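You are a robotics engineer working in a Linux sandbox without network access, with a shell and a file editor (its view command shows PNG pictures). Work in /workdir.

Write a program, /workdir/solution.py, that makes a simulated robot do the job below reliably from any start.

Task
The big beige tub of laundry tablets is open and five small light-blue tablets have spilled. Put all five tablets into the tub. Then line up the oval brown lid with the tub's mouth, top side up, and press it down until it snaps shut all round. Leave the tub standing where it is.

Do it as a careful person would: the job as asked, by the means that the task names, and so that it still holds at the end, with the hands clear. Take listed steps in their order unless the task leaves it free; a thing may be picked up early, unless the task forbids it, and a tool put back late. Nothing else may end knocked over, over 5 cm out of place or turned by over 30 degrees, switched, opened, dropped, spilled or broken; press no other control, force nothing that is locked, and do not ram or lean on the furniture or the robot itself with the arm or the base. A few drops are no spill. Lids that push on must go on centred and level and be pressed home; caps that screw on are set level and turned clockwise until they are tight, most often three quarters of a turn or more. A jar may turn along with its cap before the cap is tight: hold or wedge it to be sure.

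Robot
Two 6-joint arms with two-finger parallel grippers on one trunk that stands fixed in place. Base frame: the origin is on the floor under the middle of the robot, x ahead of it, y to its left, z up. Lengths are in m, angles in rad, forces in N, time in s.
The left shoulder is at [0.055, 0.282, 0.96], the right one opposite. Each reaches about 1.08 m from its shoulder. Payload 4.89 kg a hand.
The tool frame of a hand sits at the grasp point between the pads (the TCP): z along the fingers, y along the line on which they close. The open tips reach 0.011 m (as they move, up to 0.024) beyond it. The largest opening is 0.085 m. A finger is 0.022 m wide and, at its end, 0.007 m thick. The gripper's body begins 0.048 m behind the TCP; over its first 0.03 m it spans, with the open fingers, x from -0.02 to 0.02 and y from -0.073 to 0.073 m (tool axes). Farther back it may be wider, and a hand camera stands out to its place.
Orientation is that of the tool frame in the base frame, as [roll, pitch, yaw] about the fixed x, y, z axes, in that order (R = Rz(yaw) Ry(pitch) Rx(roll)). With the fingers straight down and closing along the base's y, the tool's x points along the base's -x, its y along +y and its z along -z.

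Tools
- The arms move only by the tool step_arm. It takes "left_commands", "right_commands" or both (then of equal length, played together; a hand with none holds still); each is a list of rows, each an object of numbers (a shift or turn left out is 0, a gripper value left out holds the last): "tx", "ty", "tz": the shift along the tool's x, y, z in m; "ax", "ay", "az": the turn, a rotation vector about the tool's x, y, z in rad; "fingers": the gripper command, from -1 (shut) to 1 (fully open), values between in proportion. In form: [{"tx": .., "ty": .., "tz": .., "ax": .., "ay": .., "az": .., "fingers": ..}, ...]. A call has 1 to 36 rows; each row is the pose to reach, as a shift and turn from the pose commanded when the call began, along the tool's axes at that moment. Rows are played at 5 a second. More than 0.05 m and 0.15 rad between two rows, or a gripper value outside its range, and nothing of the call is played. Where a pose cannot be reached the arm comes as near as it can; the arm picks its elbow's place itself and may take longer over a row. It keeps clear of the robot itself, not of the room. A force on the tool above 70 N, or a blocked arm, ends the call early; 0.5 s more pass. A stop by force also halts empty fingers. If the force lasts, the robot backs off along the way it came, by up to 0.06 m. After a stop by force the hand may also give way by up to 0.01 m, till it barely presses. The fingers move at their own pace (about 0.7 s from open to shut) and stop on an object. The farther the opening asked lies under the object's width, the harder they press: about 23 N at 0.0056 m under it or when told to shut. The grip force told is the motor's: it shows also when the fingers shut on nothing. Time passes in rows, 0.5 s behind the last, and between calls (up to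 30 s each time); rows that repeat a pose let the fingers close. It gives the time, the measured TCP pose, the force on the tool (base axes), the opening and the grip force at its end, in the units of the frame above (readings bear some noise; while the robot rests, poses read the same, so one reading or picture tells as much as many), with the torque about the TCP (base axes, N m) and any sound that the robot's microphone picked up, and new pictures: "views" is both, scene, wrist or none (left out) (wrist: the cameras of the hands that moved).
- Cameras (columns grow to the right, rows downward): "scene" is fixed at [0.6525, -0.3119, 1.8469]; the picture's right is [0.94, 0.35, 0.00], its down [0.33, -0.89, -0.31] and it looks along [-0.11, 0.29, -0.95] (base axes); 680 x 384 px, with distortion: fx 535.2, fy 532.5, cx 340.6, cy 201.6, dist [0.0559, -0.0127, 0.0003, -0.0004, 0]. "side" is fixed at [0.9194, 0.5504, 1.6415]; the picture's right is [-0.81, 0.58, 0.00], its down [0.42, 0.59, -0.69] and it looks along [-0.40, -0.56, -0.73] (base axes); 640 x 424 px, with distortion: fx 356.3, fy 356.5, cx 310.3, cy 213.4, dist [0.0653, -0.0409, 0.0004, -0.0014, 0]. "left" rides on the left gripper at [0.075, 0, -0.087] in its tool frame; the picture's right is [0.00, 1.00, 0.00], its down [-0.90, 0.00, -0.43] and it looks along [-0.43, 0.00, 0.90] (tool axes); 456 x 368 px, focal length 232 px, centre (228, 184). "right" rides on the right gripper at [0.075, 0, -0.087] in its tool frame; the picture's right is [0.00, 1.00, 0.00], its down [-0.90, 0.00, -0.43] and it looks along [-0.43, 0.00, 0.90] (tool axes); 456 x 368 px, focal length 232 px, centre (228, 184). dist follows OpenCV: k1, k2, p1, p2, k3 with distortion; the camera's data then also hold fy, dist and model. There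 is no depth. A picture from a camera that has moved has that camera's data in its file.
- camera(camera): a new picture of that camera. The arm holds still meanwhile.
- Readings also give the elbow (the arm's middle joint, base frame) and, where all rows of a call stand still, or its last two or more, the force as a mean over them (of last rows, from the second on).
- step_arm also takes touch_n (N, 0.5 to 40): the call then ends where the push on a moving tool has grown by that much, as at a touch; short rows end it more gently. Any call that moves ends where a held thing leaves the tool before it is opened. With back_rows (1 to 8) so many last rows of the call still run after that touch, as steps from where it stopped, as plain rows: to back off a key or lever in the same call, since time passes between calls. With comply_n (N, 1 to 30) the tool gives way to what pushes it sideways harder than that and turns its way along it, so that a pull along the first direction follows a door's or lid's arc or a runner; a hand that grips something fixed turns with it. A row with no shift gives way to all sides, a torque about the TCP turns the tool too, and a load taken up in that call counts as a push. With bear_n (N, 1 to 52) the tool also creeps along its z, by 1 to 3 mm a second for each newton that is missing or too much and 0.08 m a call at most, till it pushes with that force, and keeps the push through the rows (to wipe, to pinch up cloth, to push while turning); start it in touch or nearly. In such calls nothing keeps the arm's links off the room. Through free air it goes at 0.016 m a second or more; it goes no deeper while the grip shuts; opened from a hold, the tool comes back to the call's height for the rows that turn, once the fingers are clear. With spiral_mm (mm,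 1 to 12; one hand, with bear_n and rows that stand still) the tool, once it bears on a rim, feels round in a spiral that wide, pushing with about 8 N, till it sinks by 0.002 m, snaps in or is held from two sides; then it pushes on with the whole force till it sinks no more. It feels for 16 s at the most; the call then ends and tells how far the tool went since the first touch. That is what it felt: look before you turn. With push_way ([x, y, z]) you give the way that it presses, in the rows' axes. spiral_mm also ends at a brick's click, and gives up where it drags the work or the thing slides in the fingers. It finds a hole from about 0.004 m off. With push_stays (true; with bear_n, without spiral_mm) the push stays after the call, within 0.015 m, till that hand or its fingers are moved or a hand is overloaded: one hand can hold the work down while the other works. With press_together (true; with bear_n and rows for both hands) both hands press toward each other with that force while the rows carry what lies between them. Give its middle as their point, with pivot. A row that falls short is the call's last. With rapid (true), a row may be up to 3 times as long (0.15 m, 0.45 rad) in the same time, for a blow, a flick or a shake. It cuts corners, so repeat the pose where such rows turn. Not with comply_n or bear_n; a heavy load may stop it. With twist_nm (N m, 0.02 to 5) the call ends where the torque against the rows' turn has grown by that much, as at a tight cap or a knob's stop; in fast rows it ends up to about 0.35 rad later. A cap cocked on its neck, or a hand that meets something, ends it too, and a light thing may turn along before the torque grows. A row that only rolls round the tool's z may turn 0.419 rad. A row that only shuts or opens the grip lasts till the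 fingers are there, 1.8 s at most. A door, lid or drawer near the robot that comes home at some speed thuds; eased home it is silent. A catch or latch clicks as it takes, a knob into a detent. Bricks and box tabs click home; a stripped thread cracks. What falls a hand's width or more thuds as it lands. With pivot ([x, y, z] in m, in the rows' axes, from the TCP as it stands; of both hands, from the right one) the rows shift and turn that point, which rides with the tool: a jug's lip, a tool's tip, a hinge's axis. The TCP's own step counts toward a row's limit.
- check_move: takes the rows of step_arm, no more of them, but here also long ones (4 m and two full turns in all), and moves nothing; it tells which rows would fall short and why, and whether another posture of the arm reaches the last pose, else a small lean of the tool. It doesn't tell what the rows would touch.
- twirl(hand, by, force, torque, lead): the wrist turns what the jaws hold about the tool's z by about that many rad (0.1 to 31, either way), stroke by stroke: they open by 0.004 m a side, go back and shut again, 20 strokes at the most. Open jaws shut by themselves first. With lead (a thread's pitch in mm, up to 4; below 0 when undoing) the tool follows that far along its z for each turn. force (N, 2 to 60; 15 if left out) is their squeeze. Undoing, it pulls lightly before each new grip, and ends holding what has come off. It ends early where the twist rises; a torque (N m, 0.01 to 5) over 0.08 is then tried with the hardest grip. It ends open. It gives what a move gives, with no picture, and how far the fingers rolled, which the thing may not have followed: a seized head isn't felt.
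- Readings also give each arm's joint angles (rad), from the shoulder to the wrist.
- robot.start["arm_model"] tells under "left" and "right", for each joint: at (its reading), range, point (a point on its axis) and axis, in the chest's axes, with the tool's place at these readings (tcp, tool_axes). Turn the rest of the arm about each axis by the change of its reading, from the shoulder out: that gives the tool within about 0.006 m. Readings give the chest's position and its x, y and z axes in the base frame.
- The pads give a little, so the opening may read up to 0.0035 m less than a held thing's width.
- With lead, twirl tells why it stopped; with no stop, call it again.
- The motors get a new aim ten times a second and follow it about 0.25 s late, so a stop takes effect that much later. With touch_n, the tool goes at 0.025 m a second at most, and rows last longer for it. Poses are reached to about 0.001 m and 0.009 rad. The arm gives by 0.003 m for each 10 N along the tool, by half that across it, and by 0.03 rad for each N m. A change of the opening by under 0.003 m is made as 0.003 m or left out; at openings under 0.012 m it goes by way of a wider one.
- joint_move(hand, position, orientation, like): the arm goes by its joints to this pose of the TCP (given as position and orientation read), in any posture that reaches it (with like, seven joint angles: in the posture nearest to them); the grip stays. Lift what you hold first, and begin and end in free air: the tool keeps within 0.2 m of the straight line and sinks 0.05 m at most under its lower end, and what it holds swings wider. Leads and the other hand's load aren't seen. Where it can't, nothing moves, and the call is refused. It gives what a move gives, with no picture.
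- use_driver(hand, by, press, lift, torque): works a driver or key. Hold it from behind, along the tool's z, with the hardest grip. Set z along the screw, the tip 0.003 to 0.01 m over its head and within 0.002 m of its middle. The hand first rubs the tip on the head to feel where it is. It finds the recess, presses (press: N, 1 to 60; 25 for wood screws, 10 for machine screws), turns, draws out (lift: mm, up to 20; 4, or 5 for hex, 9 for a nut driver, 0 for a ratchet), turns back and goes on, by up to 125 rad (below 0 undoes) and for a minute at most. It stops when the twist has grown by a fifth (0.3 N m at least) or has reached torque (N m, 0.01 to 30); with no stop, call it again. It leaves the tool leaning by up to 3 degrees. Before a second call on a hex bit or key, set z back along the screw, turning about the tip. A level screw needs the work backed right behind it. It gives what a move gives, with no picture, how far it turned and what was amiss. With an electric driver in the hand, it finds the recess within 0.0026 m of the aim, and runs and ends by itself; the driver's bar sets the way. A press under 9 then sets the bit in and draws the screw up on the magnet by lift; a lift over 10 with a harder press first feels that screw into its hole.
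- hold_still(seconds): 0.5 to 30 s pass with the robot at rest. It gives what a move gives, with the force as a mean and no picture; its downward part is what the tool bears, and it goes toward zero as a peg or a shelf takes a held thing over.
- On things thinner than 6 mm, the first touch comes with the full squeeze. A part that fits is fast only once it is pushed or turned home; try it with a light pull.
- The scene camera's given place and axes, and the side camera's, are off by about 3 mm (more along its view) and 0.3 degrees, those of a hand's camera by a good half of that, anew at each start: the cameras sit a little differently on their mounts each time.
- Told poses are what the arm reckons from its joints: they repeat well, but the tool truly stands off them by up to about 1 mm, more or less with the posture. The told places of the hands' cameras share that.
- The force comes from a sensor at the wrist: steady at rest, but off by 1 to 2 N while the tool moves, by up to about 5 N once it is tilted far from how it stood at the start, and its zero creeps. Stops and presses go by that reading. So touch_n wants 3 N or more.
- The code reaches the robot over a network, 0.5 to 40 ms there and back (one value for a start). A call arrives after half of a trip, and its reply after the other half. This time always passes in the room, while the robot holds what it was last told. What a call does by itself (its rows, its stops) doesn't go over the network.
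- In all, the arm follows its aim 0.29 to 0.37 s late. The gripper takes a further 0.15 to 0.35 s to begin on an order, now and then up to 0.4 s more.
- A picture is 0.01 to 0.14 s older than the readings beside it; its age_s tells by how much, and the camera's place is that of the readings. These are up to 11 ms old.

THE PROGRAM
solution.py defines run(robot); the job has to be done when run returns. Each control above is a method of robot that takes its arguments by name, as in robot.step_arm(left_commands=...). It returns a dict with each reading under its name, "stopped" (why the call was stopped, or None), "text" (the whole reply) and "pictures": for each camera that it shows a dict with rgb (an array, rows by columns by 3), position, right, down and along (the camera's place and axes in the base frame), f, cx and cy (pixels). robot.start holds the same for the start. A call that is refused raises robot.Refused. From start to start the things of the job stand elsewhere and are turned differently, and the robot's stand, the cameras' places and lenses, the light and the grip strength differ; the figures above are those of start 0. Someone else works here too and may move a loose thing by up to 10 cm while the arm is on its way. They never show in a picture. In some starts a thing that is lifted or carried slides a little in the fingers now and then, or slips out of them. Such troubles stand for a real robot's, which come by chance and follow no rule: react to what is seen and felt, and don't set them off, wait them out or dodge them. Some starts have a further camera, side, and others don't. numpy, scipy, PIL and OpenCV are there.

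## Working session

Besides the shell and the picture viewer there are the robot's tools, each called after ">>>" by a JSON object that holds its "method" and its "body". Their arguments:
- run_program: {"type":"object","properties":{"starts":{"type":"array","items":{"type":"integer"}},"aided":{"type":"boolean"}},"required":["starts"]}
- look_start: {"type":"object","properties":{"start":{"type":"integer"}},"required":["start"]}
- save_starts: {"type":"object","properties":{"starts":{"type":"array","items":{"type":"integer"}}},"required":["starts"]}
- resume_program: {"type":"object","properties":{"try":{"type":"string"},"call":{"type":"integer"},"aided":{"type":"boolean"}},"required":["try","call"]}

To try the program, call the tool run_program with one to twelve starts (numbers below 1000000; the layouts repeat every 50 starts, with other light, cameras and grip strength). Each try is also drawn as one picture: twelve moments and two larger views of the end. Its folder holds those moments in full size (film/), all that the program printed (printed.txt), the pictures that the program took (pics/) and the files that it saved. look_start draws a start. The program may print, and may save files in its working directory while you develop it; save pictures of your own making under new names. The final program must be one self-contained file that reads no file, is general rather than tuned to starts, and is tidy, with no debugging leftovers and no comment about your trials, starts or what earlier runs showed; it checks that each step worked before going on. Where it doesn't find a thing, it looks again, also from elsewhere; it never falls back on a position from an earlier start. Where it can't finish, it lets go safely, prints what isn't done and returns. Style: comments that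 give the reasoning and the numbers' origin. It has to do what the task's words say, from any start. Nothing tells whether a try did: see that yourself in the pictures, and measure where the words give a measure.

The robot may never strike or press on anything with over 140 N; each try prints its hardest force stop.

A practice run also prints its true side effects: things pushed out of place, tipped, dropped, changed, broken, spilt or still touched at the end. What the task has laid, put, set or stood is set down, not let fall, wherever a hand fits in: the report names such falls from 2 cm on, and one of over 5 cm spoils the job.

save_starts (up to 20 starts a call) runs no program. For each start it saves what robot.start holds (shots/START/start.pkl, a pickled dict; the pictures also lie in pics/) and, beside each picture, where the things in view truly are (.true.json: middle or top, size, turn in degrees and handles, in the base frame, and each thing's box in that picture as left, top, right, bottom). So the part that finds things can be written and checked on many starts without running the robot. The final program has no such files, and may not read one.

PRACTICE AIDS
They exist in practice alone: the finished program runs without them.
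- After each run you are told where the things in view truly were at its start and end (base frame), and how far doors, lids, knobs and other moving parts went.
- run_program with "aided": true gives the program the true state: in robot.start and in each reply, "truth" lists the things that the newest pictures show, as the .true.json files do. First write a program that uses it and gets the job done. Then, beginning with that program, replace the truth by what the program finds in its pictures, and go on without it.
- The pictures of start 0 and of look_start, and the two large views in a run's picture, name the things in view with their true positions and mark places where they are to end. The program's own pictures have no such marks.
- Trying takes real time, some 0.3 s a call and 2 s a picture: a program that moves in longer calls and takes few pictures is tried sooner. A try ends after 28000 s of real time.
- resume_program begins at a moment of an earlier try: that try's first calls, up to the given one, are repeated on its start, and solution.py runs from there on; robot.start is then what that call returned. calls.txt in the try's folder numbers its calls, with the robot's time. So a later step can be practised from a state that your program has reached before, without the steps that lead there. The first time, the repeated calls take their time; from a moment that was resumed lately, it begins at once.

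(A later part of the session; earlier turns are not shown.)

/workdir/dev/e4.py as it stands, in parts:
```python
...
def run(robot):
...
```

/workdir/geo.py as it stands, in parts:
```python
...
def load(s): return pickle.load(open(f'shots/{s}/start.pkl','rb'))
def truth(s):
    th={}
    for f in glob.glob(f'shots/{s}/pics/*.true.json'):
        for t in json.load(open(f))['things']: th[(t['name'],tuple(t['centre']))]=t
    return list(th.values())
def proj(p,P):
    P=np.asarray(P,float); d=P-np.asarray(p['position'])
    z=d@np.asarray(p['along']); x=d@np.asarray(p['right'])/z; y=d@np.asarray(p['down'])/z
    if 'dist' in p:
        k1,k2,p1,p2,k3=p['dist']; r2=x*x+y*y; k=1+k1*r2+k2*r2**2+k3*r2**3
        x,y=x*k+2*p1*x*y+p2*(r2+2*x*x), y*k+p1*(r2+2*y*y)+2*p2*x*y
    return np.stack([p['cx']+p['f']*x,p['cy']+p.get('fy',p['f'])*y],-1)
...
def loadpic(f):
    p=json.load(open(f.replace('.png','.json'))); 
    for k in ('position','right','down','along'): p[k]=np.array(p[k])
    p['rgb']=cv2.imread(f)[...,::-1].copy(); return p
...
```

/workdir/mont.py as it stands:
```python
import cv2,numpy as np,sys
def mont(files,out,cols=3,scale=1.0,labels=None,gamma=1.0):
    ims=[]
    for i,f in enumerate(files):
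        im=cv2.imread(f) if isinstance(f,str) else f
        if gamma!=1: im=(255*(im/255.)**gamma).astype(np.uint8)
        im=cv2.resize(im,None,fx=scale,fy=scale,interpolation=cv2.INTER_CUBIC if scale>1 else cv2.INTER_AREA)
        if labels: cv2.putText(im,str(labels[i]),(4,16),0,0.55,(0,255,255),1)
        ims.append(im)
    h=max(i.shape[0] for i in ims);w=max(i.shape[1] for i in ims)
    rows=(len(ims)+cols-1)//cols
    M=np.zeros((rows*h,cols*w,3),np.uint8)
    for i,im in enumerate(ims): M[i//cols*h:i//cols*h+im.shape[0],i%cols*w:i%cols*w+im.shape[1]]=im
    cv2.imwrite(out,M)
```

View /workdir/v/a.png

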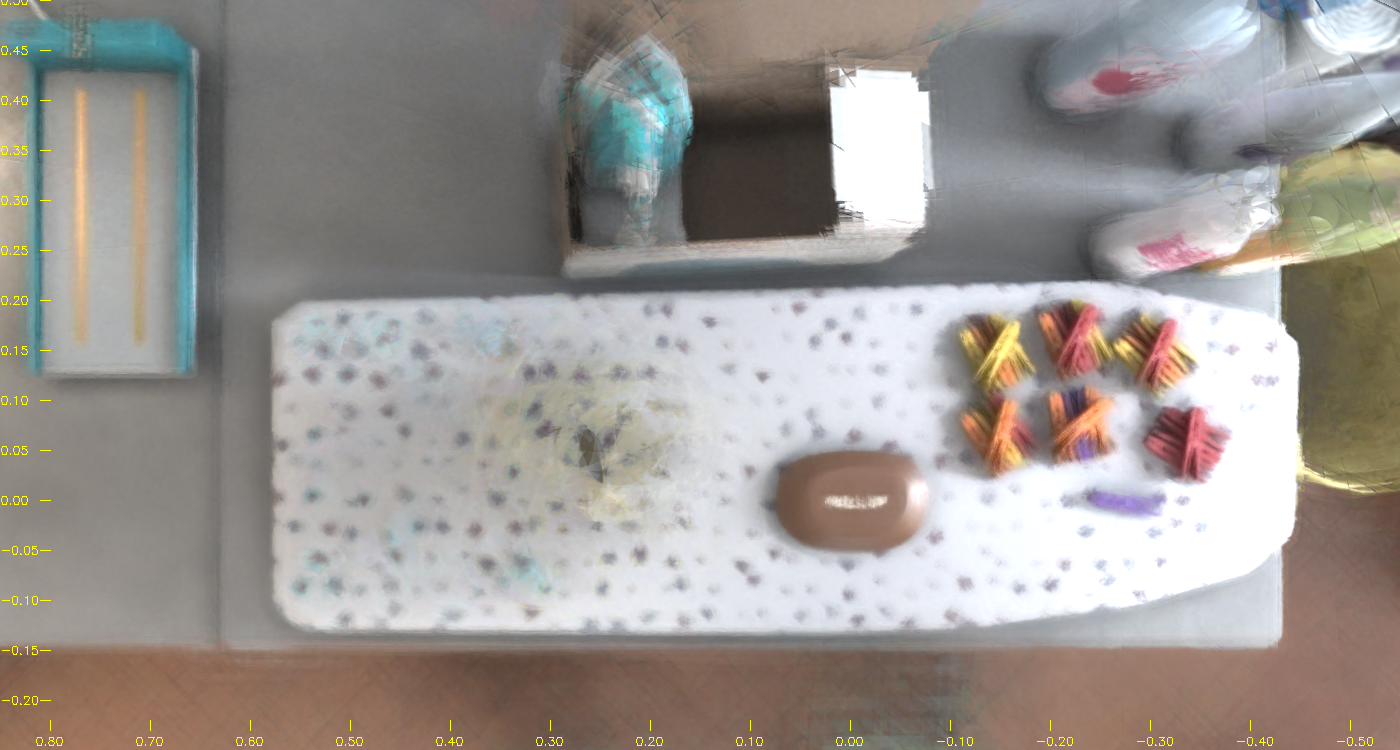

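```bash
cd /workdir; cat > meas2.py <<'E'
from geo import *
from mont import *
from scipy.optimize import least_squares
from scipy.ndimage import map_coordinates, gaussian_filter
def sup(a,b,n,t):
    r=(abs(np.cos(t)/a)**n+abs(np.sin(t)/b)**n)**(-1/n); return np.stack([r*np.cos(t),r*np.sin(t)],-1)
def place(q,x,y,z,yaw): c,s=np.cos(yaw),np.sin(yaw); return np.c_[x+c*q[:,0]-s*q[:,1],y+s*q[:,0]+c*q[:,1],np.full(len(q),z)]
t=np.linspace(0,2*np.pi,180,endpoint=False)
def fit(p,x,z,feat,sign):
    g=gaussian_filter(feat(p['rgb'].astype(float)),0.6)
    for rng in (6,3,2):
        f=lambda x:proj(p,place(sup(*x[3:],t),x[0],x[1],z,x[2]))-0.5
        uv=f(x); T=np.roll(uv,-1,0)-np.roll(uv,1,0); N=np.c_[T[:,1],-T[:,0]]; N/=np.linalg.norm(N,axis=1)[:,None]
        if ((uv-uv.mean(0))*N).sum()<0:N=-N
        s=np.arange(-rng,rng+.01,0.1); Q=uv[:,None]+N[:,None]*s[None,:,None]
        v=map_coordinates(g,(Q[...,1],Q[...,0]),order=3); e=uv+N*s[np.argmax(sign*np.gradient(v,axis=1),1)][:,None]
        r=least_squares(lambda x:((f(x)-e)*N).sum(1),x,loss='cauchy',f_scale=0.4); x=r.x
    return x,r.fun
d='runs/005_start0/pics/'
for f in ('016','019'):
    x,r=fit(loadpic(d+f+'_right.png'),[0.62,-0.024,np.radians(91),0.069,0.046,2.7],0.978,lambda a:a.mean(-1),1); print(x.round(5),np.median(abs(r)))
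    print(r[::5].round(1))
x,r=fit(loadpic(d+'005_right.png'),[0.65,-0.249,np.radians(90),0.073,0.05,2.7],0.774,lambda a:a[...,2],1); print('lid',x.round(5),np.median(abs(r))); print(r[::5].round(1))
PROF=[(0.766,0.088,0.058),(0.80,0.098,0.066),(0.86,0.108,0.073),(0.92,0.104,0.070),(0.978,0.071,0.048)]
ims=[]
for p,tub in [(loadpic(d+'022_right.png'),(0.62,-0.024,91)),(load(4)['pictures']['right'],(0.775,0.067,-23)),(load(4)['pictures']['side'],(0.775,0.067,-23))]:
    k=2 if not ims else 4
    o=cv2.resize(p['rgb'][...,::-1],None,fx=k,fy=k,interpolation=cv2.INTER_CUBIC)
    for z,a,b in PROF:
        for u in proj(p,place(sup(a,b,2.7,t[::3]),tub[0],tub[1],z,np.radians(tub[2])))*k: cv2.circle(o,(int(u[0]),int(u[1])),1,(0,0,255),-1)
    if k==4:
      for z in (0.72,0.87,0.96):
        q=np.array([[0.23,-0.07],[0.23,0.29],[0.40,0.29],[0.40,-0.07]])+[0.75,-0.2]
        cv2.polylines(o,[(proj(p,np.c_[q,np.full(4,z)])*k).astype(np.int32)],True,(0,255,0))
    c=(proj(p,np.array([tub[0]+(0.1 if k==4 else 0),tub[1],0.87]))*k).astype(int)
    ims.append(cv2.getRectSubPix(o,(620,700),(float(c[0])-(150 if len(ims)==2 else 0),float(c[1]))))
mont(ims,'v/a.png',3,1,None,0.8)
E
python3 meas2.py
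```

```text
[ 0.61968 -0.0238   1.58331  0.06749  0.04544  2.57737] 0.15017123360464135
[-0.1 -0.1  0.2  0.  -0.1  0.   0.2  0.4 -0.2 -0.4  0.5 -0.7  0.5 -0.5
 -0.3 -0.   0.1  0.2  0.2 -0.  -0.3  1.   0.3 -0.1  0.1 -0.3 -0.2 -0.2
 -0.  -0.   0.1 -0.1  0.   0.1 -0.2  0. ]
[ 0.61985 -0.02398  1.59182  0.06763  0.04547  2.57447] 0.10111160229597518
[ 0.2 -0.1  0.   0.  -0.  -0.1  0.1 -0.  -0.2 -0.  -0.1 -0.  -0.1  0.4
 -0.1  0.1  0.   0.1  0.  -0.1 -0.2  0.9  0.6  0.   0.2  0.2 -0.   0.2
  0.1 -0.1 -0.1 -0.2 -0.1 -0.2 -0.1 -0.1]
lid [ 0.64989 -0.24915  1.57136  0.0741   0.04984  2.49965] 0.2012156778259971
[ 0.3  0.5  0.1 -0.6 -0.2 -0.2 -0.2  0.2  0.   0.   0.   0.3 -2.  -0.1
 -0.   0.2 -0.4 -1.4 -1.3 -0.4 -0.3  0.3  0.   0.   0.   0.2  0.  -0.1
 -0.2  0.2 -0.1 -0.1 -0.3 -1.9 -1.   0.3]/workdir/meas2.py:6: RuntimeWarning: divide by zero encountered in power
  r=(abs(np.cos(t)/a)**n+abs(np.sin(t)/b)**n)**(-1/n); return np.stack([r*np.cos(t),r*np.sin(t)],-1)
/workdir/meas2.py:6: RuntimeWarning: invalid value encountered in multiply
  r=(abs(np.cos(t)/a)**n+abs(np.sin(t)/b)**n)**(-1/n); return np.stack([r*np.cos(t),r*np.sin(t)],-1)
```

View /workdir/v/a.png

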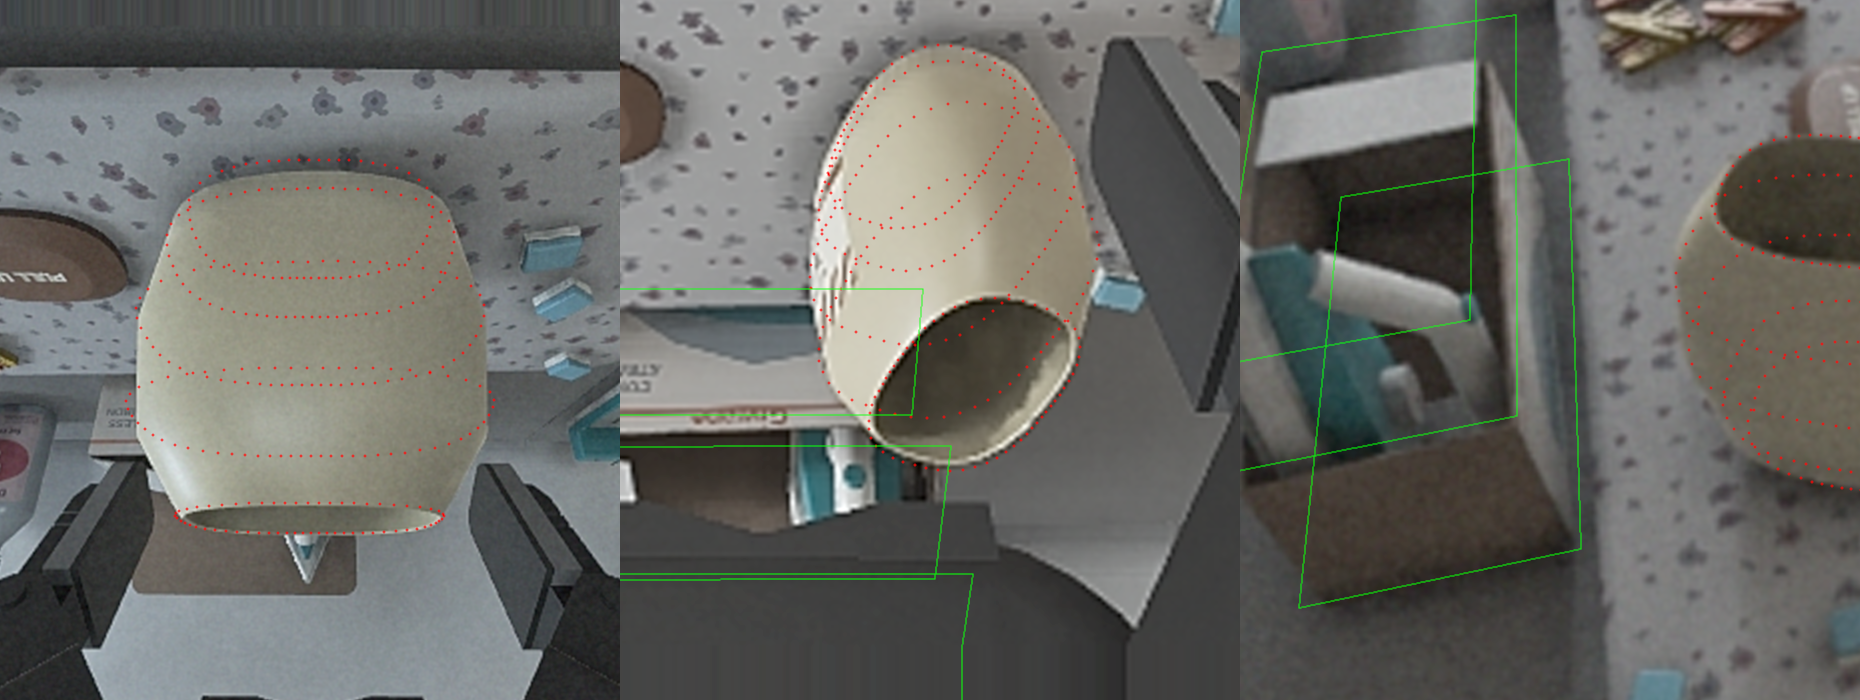

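```bash
cd /workdir; cat > dev/a_head.py <<'E'
"""Put five laundry tablets into their tub, set the oval lid on it and press it shut.

The fixed cameras find the things roughly, the hand cameras measure them from close by just
before each grasp or release, and every path is checked against a model of arm, tub and room.
Lengths are in m, angles in rad, forces in N; places are in the base frame unless said otherwise.
"""
from collections import namedtuple
from itertools import product

import cv2
import numpy as np
from scipy.ndimage import map_coordinates
from scipy.optimize import least_squares
from scipy.spatial.transform import Rotation

# ------------------------------------------------------------------------------------------------
# Sizes of the things, measured in close pictures. Where they stand is found anew at each run.
# ------------------------------------------------------------------------------------------------
BOARD_Z = 0.766                     # top of the ironing board
TABLE_Z = 0.720                     # top of the table under it
BOARD_SIZE = (0.333, 1.03)          # along x and y; it lies square to the robot
RIM_Z = BOARD_Z + 0.212
OVAL_POWER = 2.6                    # tub and lid are superellipses of this power
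MOUTH = (0.0676, 0.0455)            # half axes of the rim's inner edge
TUB_PROFILE = np.array([            # height, half length and half width of the barrel's outside
    [BOARD_Z, 0.088, 0.058], [0.80, 0.098, 0.066], [0.86, 0.108, 0.073],
    [0.92, 0.104, 0.070], [RIM_Z, 0.071, 0.048]])
LID = (0.074, 0.050)                # half axes of the lid's upright skirt
LID_TOP = (0.050, 0.033)            # half axes of its flat top
SKIRT_H, LID_H = 0.008, 0.020
TABLET = (0.038, 0.028, 0.018)      # a blue layer on a white one
TABLET_COUNT = 5

# Other things in the room, as boxes (x0, x1, y0, y1, top) from the board's near left corner.
FURNISHINGS = np.array([
    [0.355, 0.60, -0.66, -0.28, 0.915],     # the iron's carton
    [0.400, 0.60, -0.45, -0.28, 0.965],     # the iron's handle
    [0.460, 0.60, -0.45, -0.28, 1.020],     # the iron's tip
    [0.520, 0.70, -0.70, -0.25, 1.100],     # the carton's open flap
    [0.350, 0.70, -1.20, -0.80, 1.080],     # bottles
    [0.150, 0.34, -0.97, -0.69, 0.800],     # clothes pegs
    [0.250, 0.62, 0.07, 0.27, 0.800],       # the iron's dock
    [-0.300, -0.16, -0.86, -0.74, 1.090],   # handles of broom and dustpan
    [0.680, 0.90, -1.50, 1.50, 2.000]])     # the wall

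Oval = namedtuple("Oval", "centre yaw score")           # centre: of the mouth, of the lid's base
Tablet = namedtuple("Tablet", "centre yaw size score")  # size: along yaw, across it, upright


def turn_z(yaw):
    c, s = np.cos(yaw), np.sin(yaw)
    return np.array([[c, -s, 0], [s, c, 0], [0, 0, 1.0]])


def wrap(angle, period=2 * np.pi):
    return (angle + period / 2) % period - period / 2


def unit(v):
    return v / np.linalg.norm(v, axis=-1, keepdims=True)


def apart(a, b):
    """Distance seen from above."""
    return float(np.hypot(a[0] - b[0], a[1] - b[1]))


def oval_radius(u, v, a, b):
    """1 on the oval, less inside it."""
    return (np.abs(u / a) ** OVAL_POWER + np.abs(v / b) ** OVAL_POWER) ** (1 / OVAL_POWER)


def oval_points(axes, height=0.0, count=120):
    t = np.linspace(0, 2 * np.pi, count, endpoint=False)
    r = 1 / oval_radius(np.cos(t), np.sin(t), *axes)
    return np.column_stack([r * np.cos(t), r * np.sin(t), np.full(count, height)])


def tip_reach(opening):
    """How far the finger tips stand beyond the TCP, as felt on a flat top at each opening."""
    return np.interp(opening, [0.0, 0.028, 0.05, 0.07, 0.085], [0.024, 0.0235, 0.0208, 0.016, 0.011])


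E
cat > dev/b_vision.py <<'E'
# ------------------------------------------------------------------------------------------------
# Seeing
# ------------------------------------------------------------------------------------------------
LIGHT, RED, GREEN = 0, 1, 2


class View:
    """One picture, as log brightness, log(red / blue) and excess green.

    Once balanced, all three are 0 on the board's grey cover, whatever the light and the camera.
    """

    def __init__(self, picture, hand=None):
        self.position = np.array(picture["position"], float)
        self.axes = np.column_stack([picture["right"], picture["down"], picture["along"]])
        self.focal = np.array([picture["f"], picture.get("fy", picture["f"])], float)
        self.middle = np.array([picture["cx"], picture["cy"]]) - 0.5    # as an array index
        self.dist = picture.get("dist")
        self.hand = hand                                                # TCP, tool axes, opening
        self.rgb = cv2.GaussianBlur(np.asarray(picture["rgb"], np.float32), (0, 0), 0.6) + 3
        r, g, b = np.moveaxis(np.log(self.rgb), -1, 0)
        self.colour = np.dstack([(r + g + b) / 3, r - b, g - (r + b) / 2])

    def project(self, points):
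        q = (np.asarray(points) - self.position) @ self.axes
        depth = np.maximum(q[..., 2], 1e-3)
        x, y = q[..., 0] / depth, q[..., 1] / depth
        if self.dist is not None:
            k1, k2, p1, p2, k3 = self.dist
            r2 = np.minimum(x * x + y * y, 1.5)     # the polynomial folds back far outside
            k = 1 + r2 * (k1 + r2 * (k2 + r2 * k3))
            x, y = (x * k + 2 * p1 * x * y + p2 * (r2 + 2 * x * x),
                    y * k + p1 * (r2 + 2 * y * y) + 2 * p2 * x * y)
        return np.stack([x, y], -1) * self.focal + self.middle

    def shows(self, points, tub=None):
        """Which points are in the picture and hidden neither by the hand nor by the tub."""
        points = np.asarray(points)
        uv = self.project(points)
        seen = ((uv > 2) & (uv < np.array(self.rgb.shape[1::-1]) - 3)).all(-1)
        if self.hand is not None:
            # The gripper is a slab about its x = 0 plane: see where each ray crosses its faces.
            tcp, axes, opening = self.hand
            eye, q = (self.position - tcp) @ axes, (points - tcp) @ axes
            for face in (0.012, -0.012):
                t = (eye[0] - face) / np.maximum(eye[0] - q[..., 0], 1e-6)
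                y, z = eye[1] + t * (q[..., 1] - eye[1]), eye[2] + t * (q[..., 2] - eye[2])
                fingers = (z < tip_reach(opening) + 0.003) & (np.abs(y) > opening / 2 - 0.003)
                seen &= ~((t < 1) & (fingers | (z < -0.047)))
        if tub is not None:
            eye, q = (self.position - tub.centre) @ turn_z(tub.yaw), (points - tub.centre) @ turn_z(tub.yaw)
            for z in np.linspace(BOARD_Z + 0.02, RIM_Z, 9):
                a, b = (np.interp(z, TUB_PROFILE[:, 0], TUB_PROFILE[:, k]) for k in (1, 2))
                t = (z - self.position[2]) / (points[..., 2] - self.position[2])
                seen &= oval_radius(eye[0] + t * (q[..., 0] - eye[0]), eye[1] + t * (q[..., 1] - eye[1]), a, b) > 1
        return seen

    def sample(self, points):
        uv = self.project(points).astype(np.float32)
        return cv2.remap(self.colour, uv[..., 0], uv[..., 1], cv2.INTER_LINEAR, borderMode=cv2.BORDER_REPLICATE)

    def balance(self, corner, tub=None):
        """Take the cover as the grey card: it is the commonest colour in the board's outline."""
        points = level_grid(corner + [0.01, -0.68], corner + [0.32, -0.01], BOARD_Z, 0.003)
        colours = self.sample(points)[self.shows(points, tub)]
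        if len(colours) < 200:
            colours = self.colour[::4, ::4].reshape(-1, 3)
        self.colour -= np.median(colours[colours[:, LIGHT] >= np.percentile(colours[:, LIGHT], 35)], axis=0)
        return self


def level_grid(low, high, z, step):
    """Points on a level plane; the first index runs along x, the second along y."""
    x, y = (low[k] + step * np.arange(round((high[k] - low[k]) / step) + 1) for k in (0, 1))
    return np.stack(np.broadcast_arrays(x[:, None], y[None, :], z), -1)


def ramp(value, none, full):
    return np.clip((value - none) / (full - none), 0, 1)


def correlate(image, kernel):
    return cv2.filter2D(image.astype(np.float32), -1, kernel.astype(np.float32), borderType=cv2.BORDER_CONSTANT)


def find_board(views):
    """The board's near left corner: its cover is brighter than the table along three edges."""
    step = 0.003
    points = level_grid((0.3, -0.6), (1.2, 0.8), BOARD_Z, step)
    width, length = round(BOARD_SIZE[0] / step), round(0.6 / step)
    total = 0
    for view in views:
        light, seen = view.sample(points)[..., LIGHT], view.shows(points)
        rise = [np.clip(np.roll(light, -2, k) - np.roll(light, 2, k), -0.15, 0.15)
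                * (np.roll(seen, -2, k) & np.roll(seen, 2, k)) for k in (0, 1)]
        long_edge = cv2.blur(rise[0], (length, 1), anchor=(length - 1, 0), borderType=cv2.BORDER_CONSTANT)
        end_edge = cv2.blur(rise[1], (1, width), anchor=(0, 0), borderType=cv2.BORDER_CONSTANT)
        total = total + long_edge - np.roll(long_edge, -width, 0) - end_edge
    total = total[:-width]
    i, j = np.unravel_index(total.argmax(), total.shape)
    return points[i, j, :2] if total[i, j] > 0.15 else None


def find_oval(views, belongs, axes, z, low, high, tub=None):
    """The best place and turn for an oval patch with none of its colour around it.

    belongs maps colours to 0..1. The score is 1 for a perfect patch seen whole in all views.
    """
    step, half = 0.003, 32
    points = level_grid(np.array(low) - half * step, np.array(high) + half * step, z, step)
    seen = [view.shows(points, tub) for view in views]
    votes = sum((belongs(view.sample(points)) - 0.5) * s for view, s in zip(views, seen))
    votes = votes / np.maximum(sum(s.astype(int) for s in seen), 1)
    offsets = level_grid([-half * step] * 2, [half * step] * 2, 0, step)
    best = Oval(None, 0, -1)
    for yaw in np.radians(np.arange(0, 180, 6)):
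        q = offsets @ turn_z(yaw)
        r = oval_radius(q[..., 0], q[..., 1], *axes)
        inside, around = r < 0.97, (r > 1.03) & (r < 1.25)
        score = correlate(votes, inside / inside.sum() - around / around.sum())[half:-half, half:-half]
        i, j = np.unravel_index(score.argmax(), score.shape)
        if score[i, j] > best.score:
            best = Oval(points[i + half, j + half], yaw, float(score[i, j]))
    return best


def dark(colour):
    """The tub's inside has under half the cover's brightness."""
    return ramp(colour[..., LIGHT], -0.4, -0.75)


def brown(colour):
    """The lid's redness is about 0.44, less where it shines; the tub is brighter and greener."""
    return (ramp(colour[..., RED], 0.08, 0.22) * ramp(colour[..., LIGHT], -0.05, -0.25)
            * ramp(colour[..., GREEN], 0.05, 0.01))


def blue(colour):
    """The tablets' redness is about -0.45; the cover's blue-grey flowers reach -0.15."""
    return ramp(colour[..., RED], -0.14, -0.32) * ramp(colour[..., GREEN], 0.0, 0.06)


def fit_outline(views, outline, centre, yaw, contrast, leeway, reaches, tub=None):
    """Move an outline onto the edges in the pictures; gives the Oval, with its tilt (rad).

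    contrast rates the step between the colours just inside and just outside an edge. leeway is
    how far x, y, z, yaw and the two tilts are expected to be off. reaches are the distances (m)
    searched to either side of the outline, round by round. The score is the part of the
    visible outline that ends on an edge, or 0 where too little of it shows.
    """
    first = np.r_[centre, yaw, 0, 0]

    def placed(x):
        return outline @ (turn_z(x[3]) @ Rotation.from_rotvec([x[4], x[5], 0]).as_matrix()).T + x[:3]

    x = first
    for reach in reaches:
        edges = []
        for view in views:
            points = placed(x)
            uv = view.project(points)
            tangent = unit(np.roll(uv, -1, 0) - np.roll(uv, 1, 0))
            normal = tangent[:, ::-1] * [1, -1]
            normal *= np.sign(np.sum((uv - uv.mean(0)) * normal))
            pixels = max(2.0, reach * view.focal[0] / np.linalg.norm(x[:3] - view.position))
            along = np.arange(-pixels - 1, pixels + 1.01, 0.25)
            q = uv[:, None] + normal[:, None] * along[:, None]
            rgb = np.stack([map_coordinates(view.rgb[..., k], (q[..., 1], q[..., 0]), order=1, mode="nearest")
                            for k in range(3)], -1)
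            steps = contrast(rgb[:, :-8], rgb[:, 8:])
            peak = steps.argmax(1)
            shown = view.shows(points, tub)
            found = shown & (steps.max(1) > 0.06 * rgb[:, :4].mean((1, 2)))
            edges.append((view, found, uv + normal * along[peak + 4, None], normal, shown))

        def misses(x):
            points = placed(x)
            return np.concatenate([((view.project(points) - at) * normal).sum(1)[found]
                                   for view, found, at, normal, _ in edges])

        # Edges of other things are outliers; the leeway holds what the edges leave open.
        scale = max(0.4, pixels / 5)
        x = least_squares(lambda x: np.r_[misses(x), 0.4 * (x - first) / leeway], x, x_scale=leeway,
                          loss="cauchy", f_scale=scale, max_nfev=25).x
    shown = sum(edge[-1].sum() for edge in edges)
    score = (np.abs(misses(x)) < 0.8).sum() / shown if shown > 0.25 * len(outline) else 0.0
    return Oval(x[:3], x[3], float(score)), float(np.hypot(x[4], x[5]))


def brighter_outside(inside, outside):
    return (outside - inside).mean(-1)


def bluer_outside(inside, outside):
    """Cover and tub both hold more green and blue than the brown lid."""
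    return (outside - inside)[..., 1:].mean(-1)


def fit_mouth(views, tub, height_leeway=1e-4):
    leeway = np.array([0.02, 0.02, height_leeway, 0.2, 1e-4, 1e-4])
    return fit_outline(views, oval_points(MOUTH), tub.centre, tub.yaw, brighter_outside, leeway,
                       (0.010, 0.004, 0.0015, 0.001))[0]


def find_tub(views, corner):
    """The tub's mouth, a dark oval at the rim's height; None where it does not show."""
    tub = find_oval(views, dark, MOUTH, RIM_Z, corner + [0.02, -0.75], corner + [0.32, -0.02])
    if tub.score < 0.4:
        return None
    tub = fit_mouth(views, tub)
    return tub if tub.score > 0.3 else None


def find_lid(views, corner, tub):
    lid = find_oval(views, brown, LID, BOARD_Z + SKIRT_H, corner + [0.0, -0.9], corner + [0.34, 0.0], tub)
    return lid._replace(centre=lid.centre - [0, 0, SKIRT_H]) if lid.score > 0.45 else None


def tablet_postures():
    """Size as it lies, the side that is blue, and the turn after which it looks the same."""
    long, wide, thick = TABLET
    return [((long, wide, thick), (0, 0, 1), np.pi), ((long, wide, thick), (0, 0, -1), np.pi),
            ((long, thick, wide), (0, 1, 0), 2 * np.pi), ((wide, thick, long), (0, 1, 0), 2 * np.pi)]


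def draw_tablet(eye, size, blue_side, yaw, step, half):
    """Masks of a tablet's blue faces, white top and white sides, as cast from the eye onto the
    level plane through its middle. eye is given from that middle."""
    size, blue_side, axes = np.array(size), np.array(blue_side), turn_z(yaw)
    layer = size * (1 - 0.5 * np.abs(blue_side))
    corners = np.array(list(product((-0.5, 0.5), repeat=3)))
    image = np.zeros((4 * (2 * half + 1),) * 2, np.uint8)

    def paint(points, value):
        points = points @ axes.T
        cast = eye[:2] + (points[:, :2] - eye[:2]) * (eye[2] / (eye[2] - points[:, 2:]))
        pixels = np.round(16 * (4 * (cast[:, ::-1] / step + half) + 1.5)).astype(np.int32)
        cv2.fillConvexPoly(image, cv2.convexHull(pixels), value, shift=4)

    nearer = 1 if eye @ axes @ blue_side > 0 else -1
    for side in (-nearer, nearer):
        box = corners * layer + side * blue_side * size / 4
        paint(box, 1 if side > 0 else 3)
        if side < 0:
            paint(box[corners[:, 2] > 0], 2)
    return [cv2.resize((image == k).astype(np.float32), None, fx=0.25, fy=0.25, interpolation=cv2.INTER_AREA)
            for k in (1, 2, 3)]


def fit_tablet(view, near, floor, tub, step=0.001):
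    """The tablet that best explains the blue and white round a place, lying any way up.

    The score is 1 where every face has its colour and no blue is left over beside it.
    """
    half, slack = round(0.04 / step), round(0.024 / step)

    def best_of(place, size, blue_side, yaws, slack):
        span = (half + slack) * step
        points = level_grid(place[:2] - span, place[:2] + span, floor + size[2] / 2, step)
        colour, seen = view.sample(points), view.shows(points, tub)
        is_blue = blue(colour)
        cover = np.percentile(colour[..., LIGHT][seen], 60) if seen.any() else 0
        is_white = ramp(colour[..., LIGHT] - cover, 0.03, 0.13) * ramp(np.abs(colour[..., RED]), 0.25, 0.15)
        # White differs less from the cover than blue does, so it counts less.
        evidence = [((2 * is_blue - 1) * seen).astype(np.float32),
                    ((0.5 * (2 * is_white - 1) - is_blue) * seen).astype(np.float32),
                    (-is_blue * seen).astype(np.float32)]
        eye = view.position - [place[0], place[1], floor + size[2] / 2]
        fits = []
        for yaw in yaws:
            masks = draw_tablet(eye, size, blue_side, yaw, step, half)
            gain = sum(cv2.matchTemplate(e, m, cv2.TM_CCORR) for e, m in zip(evidence, masks))
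            i, j = np.unravel_index(gain.argmax(), gain.shape)
            score = gain[i, j] / (masks[0].sum() + 0.5 * masks[1].sum())
            fits.append((gain[i, j], Tablet(points[i + half, j + half], yaw, size, float(score)), blue_side))
        return max(fits, key=lambda fit: fit[0])

    rough = [best_of(near, size, side, np.arange(0, period, np.radians(12)), slack)
             for size, side, period in tablet_postures()]
    fine = [best_of(t.centre, t.size, side, t.yaw + np.radians(np.arange(-10, 11, 2)), 4)
            for _, t, side in sorted(rough, key=lambda fit: -fit[0])[:2]]
    return max(fine, key=lambda fit: fit[0])[1]


def floor_under(place, corner):
    x, y = place[0] - corner[0], corner[1] - place[1]
    return BOARD_Z if 0 < x < BOARD_SIZE[0] + 0.005 and 0 < y < BOARD_SIZE[1] else TABLE_Z


def blue_spots(view, low, high, z, tub):
    """Middles of the blue patches that could be a tablet, or the blue edge of an upturned one."""
    step = 0.0015
    points = level_grid(low, high, z, step)
    mask = (blue(view.sample(points)) > 0.5) & view.shows(points, tub)
    count, labels, stats, _ = cv2.connectedComponentsWithStats(mask.astype(np.uint8))
    face = TABLET[0] * TABLET[1] / step ** 2
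    spots = []
    for k in range(1, count):
        if 0.05 * face < stats[k, cv2.CC_STAT_AREA] < 4 * face:
            patch = points[labels == k]
            spots.append(patch.mean(0))
    return spots


def find_tablets(views, corner, tub):
    """All tablets on the board or on the table beside it; the clearest view of each counts."""
    found = []
    for view in views:
        for spot in blue_spots(view, corner + [-0.03, -0.85], corner + [0.5, 0.2], BOARD_Z + 0.012, tub):
            floor = floor_under(spot, corner)
            spot = view.position + (spot - view.position) * (view.position[2] - floor - 0.012) / (view.position[2] - spot[2])
            x, y = spot[:2] - corner
            if any(x0 - 0.005 < x < x1 and y0 - 0.01 < y < y1 + 0.01 and top > 0.8 - 1e-6 and x0 > 0.2
                   for x0, x1, y0, y1, top in FURNISHINGS):
                continue    # the iron and its dock are blue too
            tablet = fit_tablet(view, spot, floor, tub, step=0.002)
            if tablet.score > 0.3:
                found.append(tablet)
    tablets = []
    for tablet in sorted(found, key=lambda t: -t.score):
        if all(apart(tablet.centre, other.centre) > 0.024 for other in tablets):
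            tablets.append(tablet)
    return tablets


E
cat > t_coarse.py <<'E'
import sys,time
from geo import load,truth,pickle
exec(open('dev/a_head.py').read()+open('dev/b_vision.py').read())
L=pickle.load(open('lids.pkl','rb'))
def views(d,names):
    return [View(d['pictures'][c],(np.array(d[c+'_position']),Rotation.from_euler('xyz',d[c+'_orientation']).as_matrix(),0.085) if c in('left','right') else None) for c in names]
names=sys.argv[1].split(',')
E=[];t0=time.time()
for s in range(50):
    d=load(s);V=views(d,names);T=truth(s); tt=[t for t in T if 'tub' in t['name']][0]; tabs=[t for t in T if t['name']=='laundry tablet']
    c=find_board(V)
    if c is None: print(s,'no board');continue
    ec=(c-(np.array(L[s])+[-0.13,0.578]))*1000
    for v in V:v.balance(c)
    tub=find_tub(V,c)
    if tub is None: print(s,'no tub');continue
    for v in V:v.balance(c,tub)
    lid=find_lid(V,c,tub)
    found=find_tablets(V,c,tub)
    er=[min([apart(t['centre'],f.centre) for f in found]+[9])*1000 for t in tabs]
    fp=[(f.centre.round(3).tolist(),round(f.score,2)) for f in found if min(apart(t['centre'],f.centre) for t in tabs)>0.02]
    row=[*ec,apart(tub.centre,tt['centre'])*1000,np.degrees(wrap(tub.yaw-np.radians(tt['yaw']),np.pi)),tub.score,apart(lid.centre,L[s])*1000 if lid else 999,lid.score if lid else 0,max(er),min(f.score for f in found)]
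    E.append(row)
    if abs(ec).max()>10 or row[2]>8 or row[5]>12 or max(er)>10 or fp or len(tabs)!=5: print(s,np.round(row,2).tolist(),np.round(er).tolist(),fp,len(tabs))
print(np.percentile(E,[0,10,50,90,100],axis=0).round(2),(time.time()-t0)/50)
E
python3 t_coarse.py scene,left,right
```

```text
0 [-4.0, -1.0, 3.89, 0.22, 0.66, 4.47, 0.87, 8.64, 0.41] [8.0, 8.0, 9.0, 6.0, 3.0] [([1.047, 0.026, 0.729], 0.77)] 5
1 [0.0, -2.0, 1.64, 0.92, 0.68, 6.08, 0.85, 11.11, 0.33] [2.0, 3.0, 7.0, 4.0, 11.0] [] 5
3 [-3.0, -7.0, 0.43, 0.55, 0.76, 1.41, 0.88, 3.94, 0.45] [2.0, 4.0, 3.0, 4.0, 3.0] [([1.068, 0.022, 0.729], 0.61)] 5
4 [-8.0, 3.0, 4.56, -0.48, 0.84, 5.0, 0.77, 10.69, 0.44] [11.0, 9.0, 10.0, 3.0, 3.0] [] 5
7 [-6.0, 1.0, 5.2, 0.18, 0.68, 5.0, 0.84, 10.72, 0.34] [7.0, 9.0, 11.0, 6.0, 8.0] [] 5
11 [-2.0, -1.0, 3.93, 0.12, 0.9, 3.16, 0.83, 93.45, 0.33] [4.0, 3.0, 5.0, 93.0, 6.0] [] 5
12 [-5.0, -1.0, 2.04, 1.41, 0.69, 5.0, 0.85, 75.87, 0.31] [76.0, 5.0, 5.0, 4.0, 5.0] [] 5
14 [-12.0, -5.0, 6.1, 1.49, 0.63, 6.08, 0.75, 6.45, 0.31] [6.0, 6.0, 5.0, 6.0, 6.0] [] 5
16 [-15.0, -5.0, 6.8, 1.06, 0.68, 6.32, 0.76, 6.14, 0.63] [6.0, 5.0, 6.0, 5.0, 5.0] [] 5
19 [-1.0, -7.0, 3.87, -3.68, 0.61, 1.41, 0.83, 6.13, 0.31] [6.0, 2.0, 6.0, 6.0, 3.0] [([0.819, 0.082, 0.78], 0.31)] 5
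24 [-3.0, 8.0, 7.36, 0.2, 0.83, 4.12, 0.75, 12.33, 0.55] [11.0, 12.0, 11.0, 12.0, 11.0] [] 5
25 [-1.0, 1.0, 5.49, 0.11, 0.74, 9.22, 0.82, 10.02, 0.48] [9.0, 10.0, 8.0, 9.0, 8.0] [] 5
44 [-3.0, 3.0, 2.05, 0.4, 0.46, 8.06, 0.82, 14.64, 0.49] [15.0, 12.0, 12.0, 11.0, 14.0] [] 5
[[-1.500e+01 -8.000e+00  4.300e-01 -1.451e+01  4.600e-01  1.000e+00
   7.500e-01  1.420e+00  3.100e-01]
 [-6.100e+00 -7.000e+00  1.580e+00 -1.400e+00  6.200e-01  1.410e+00
   7.800e-01  3.240e+00  3.300e-01]
 [-3.000e+00 -3.000e+00  3.720e+00  9.000e-02  7.400e-01  4.120e+00
   8.400e-01  6.140e+00  4.600e-01]
 [-9.000e-01  1.000e+00  6.500e+00  1.070e+00  9.000e-01  6.390e+00
   8.800e-01  1.076e+01  5.700e-01]
 [ 0.000e+00  8.000e+00  7.360e+00  1.490e+00  9.600e-01  9.220e+00
   9.000e-01  9.345e+01  6.300e-01]] 2.827184224128723
```

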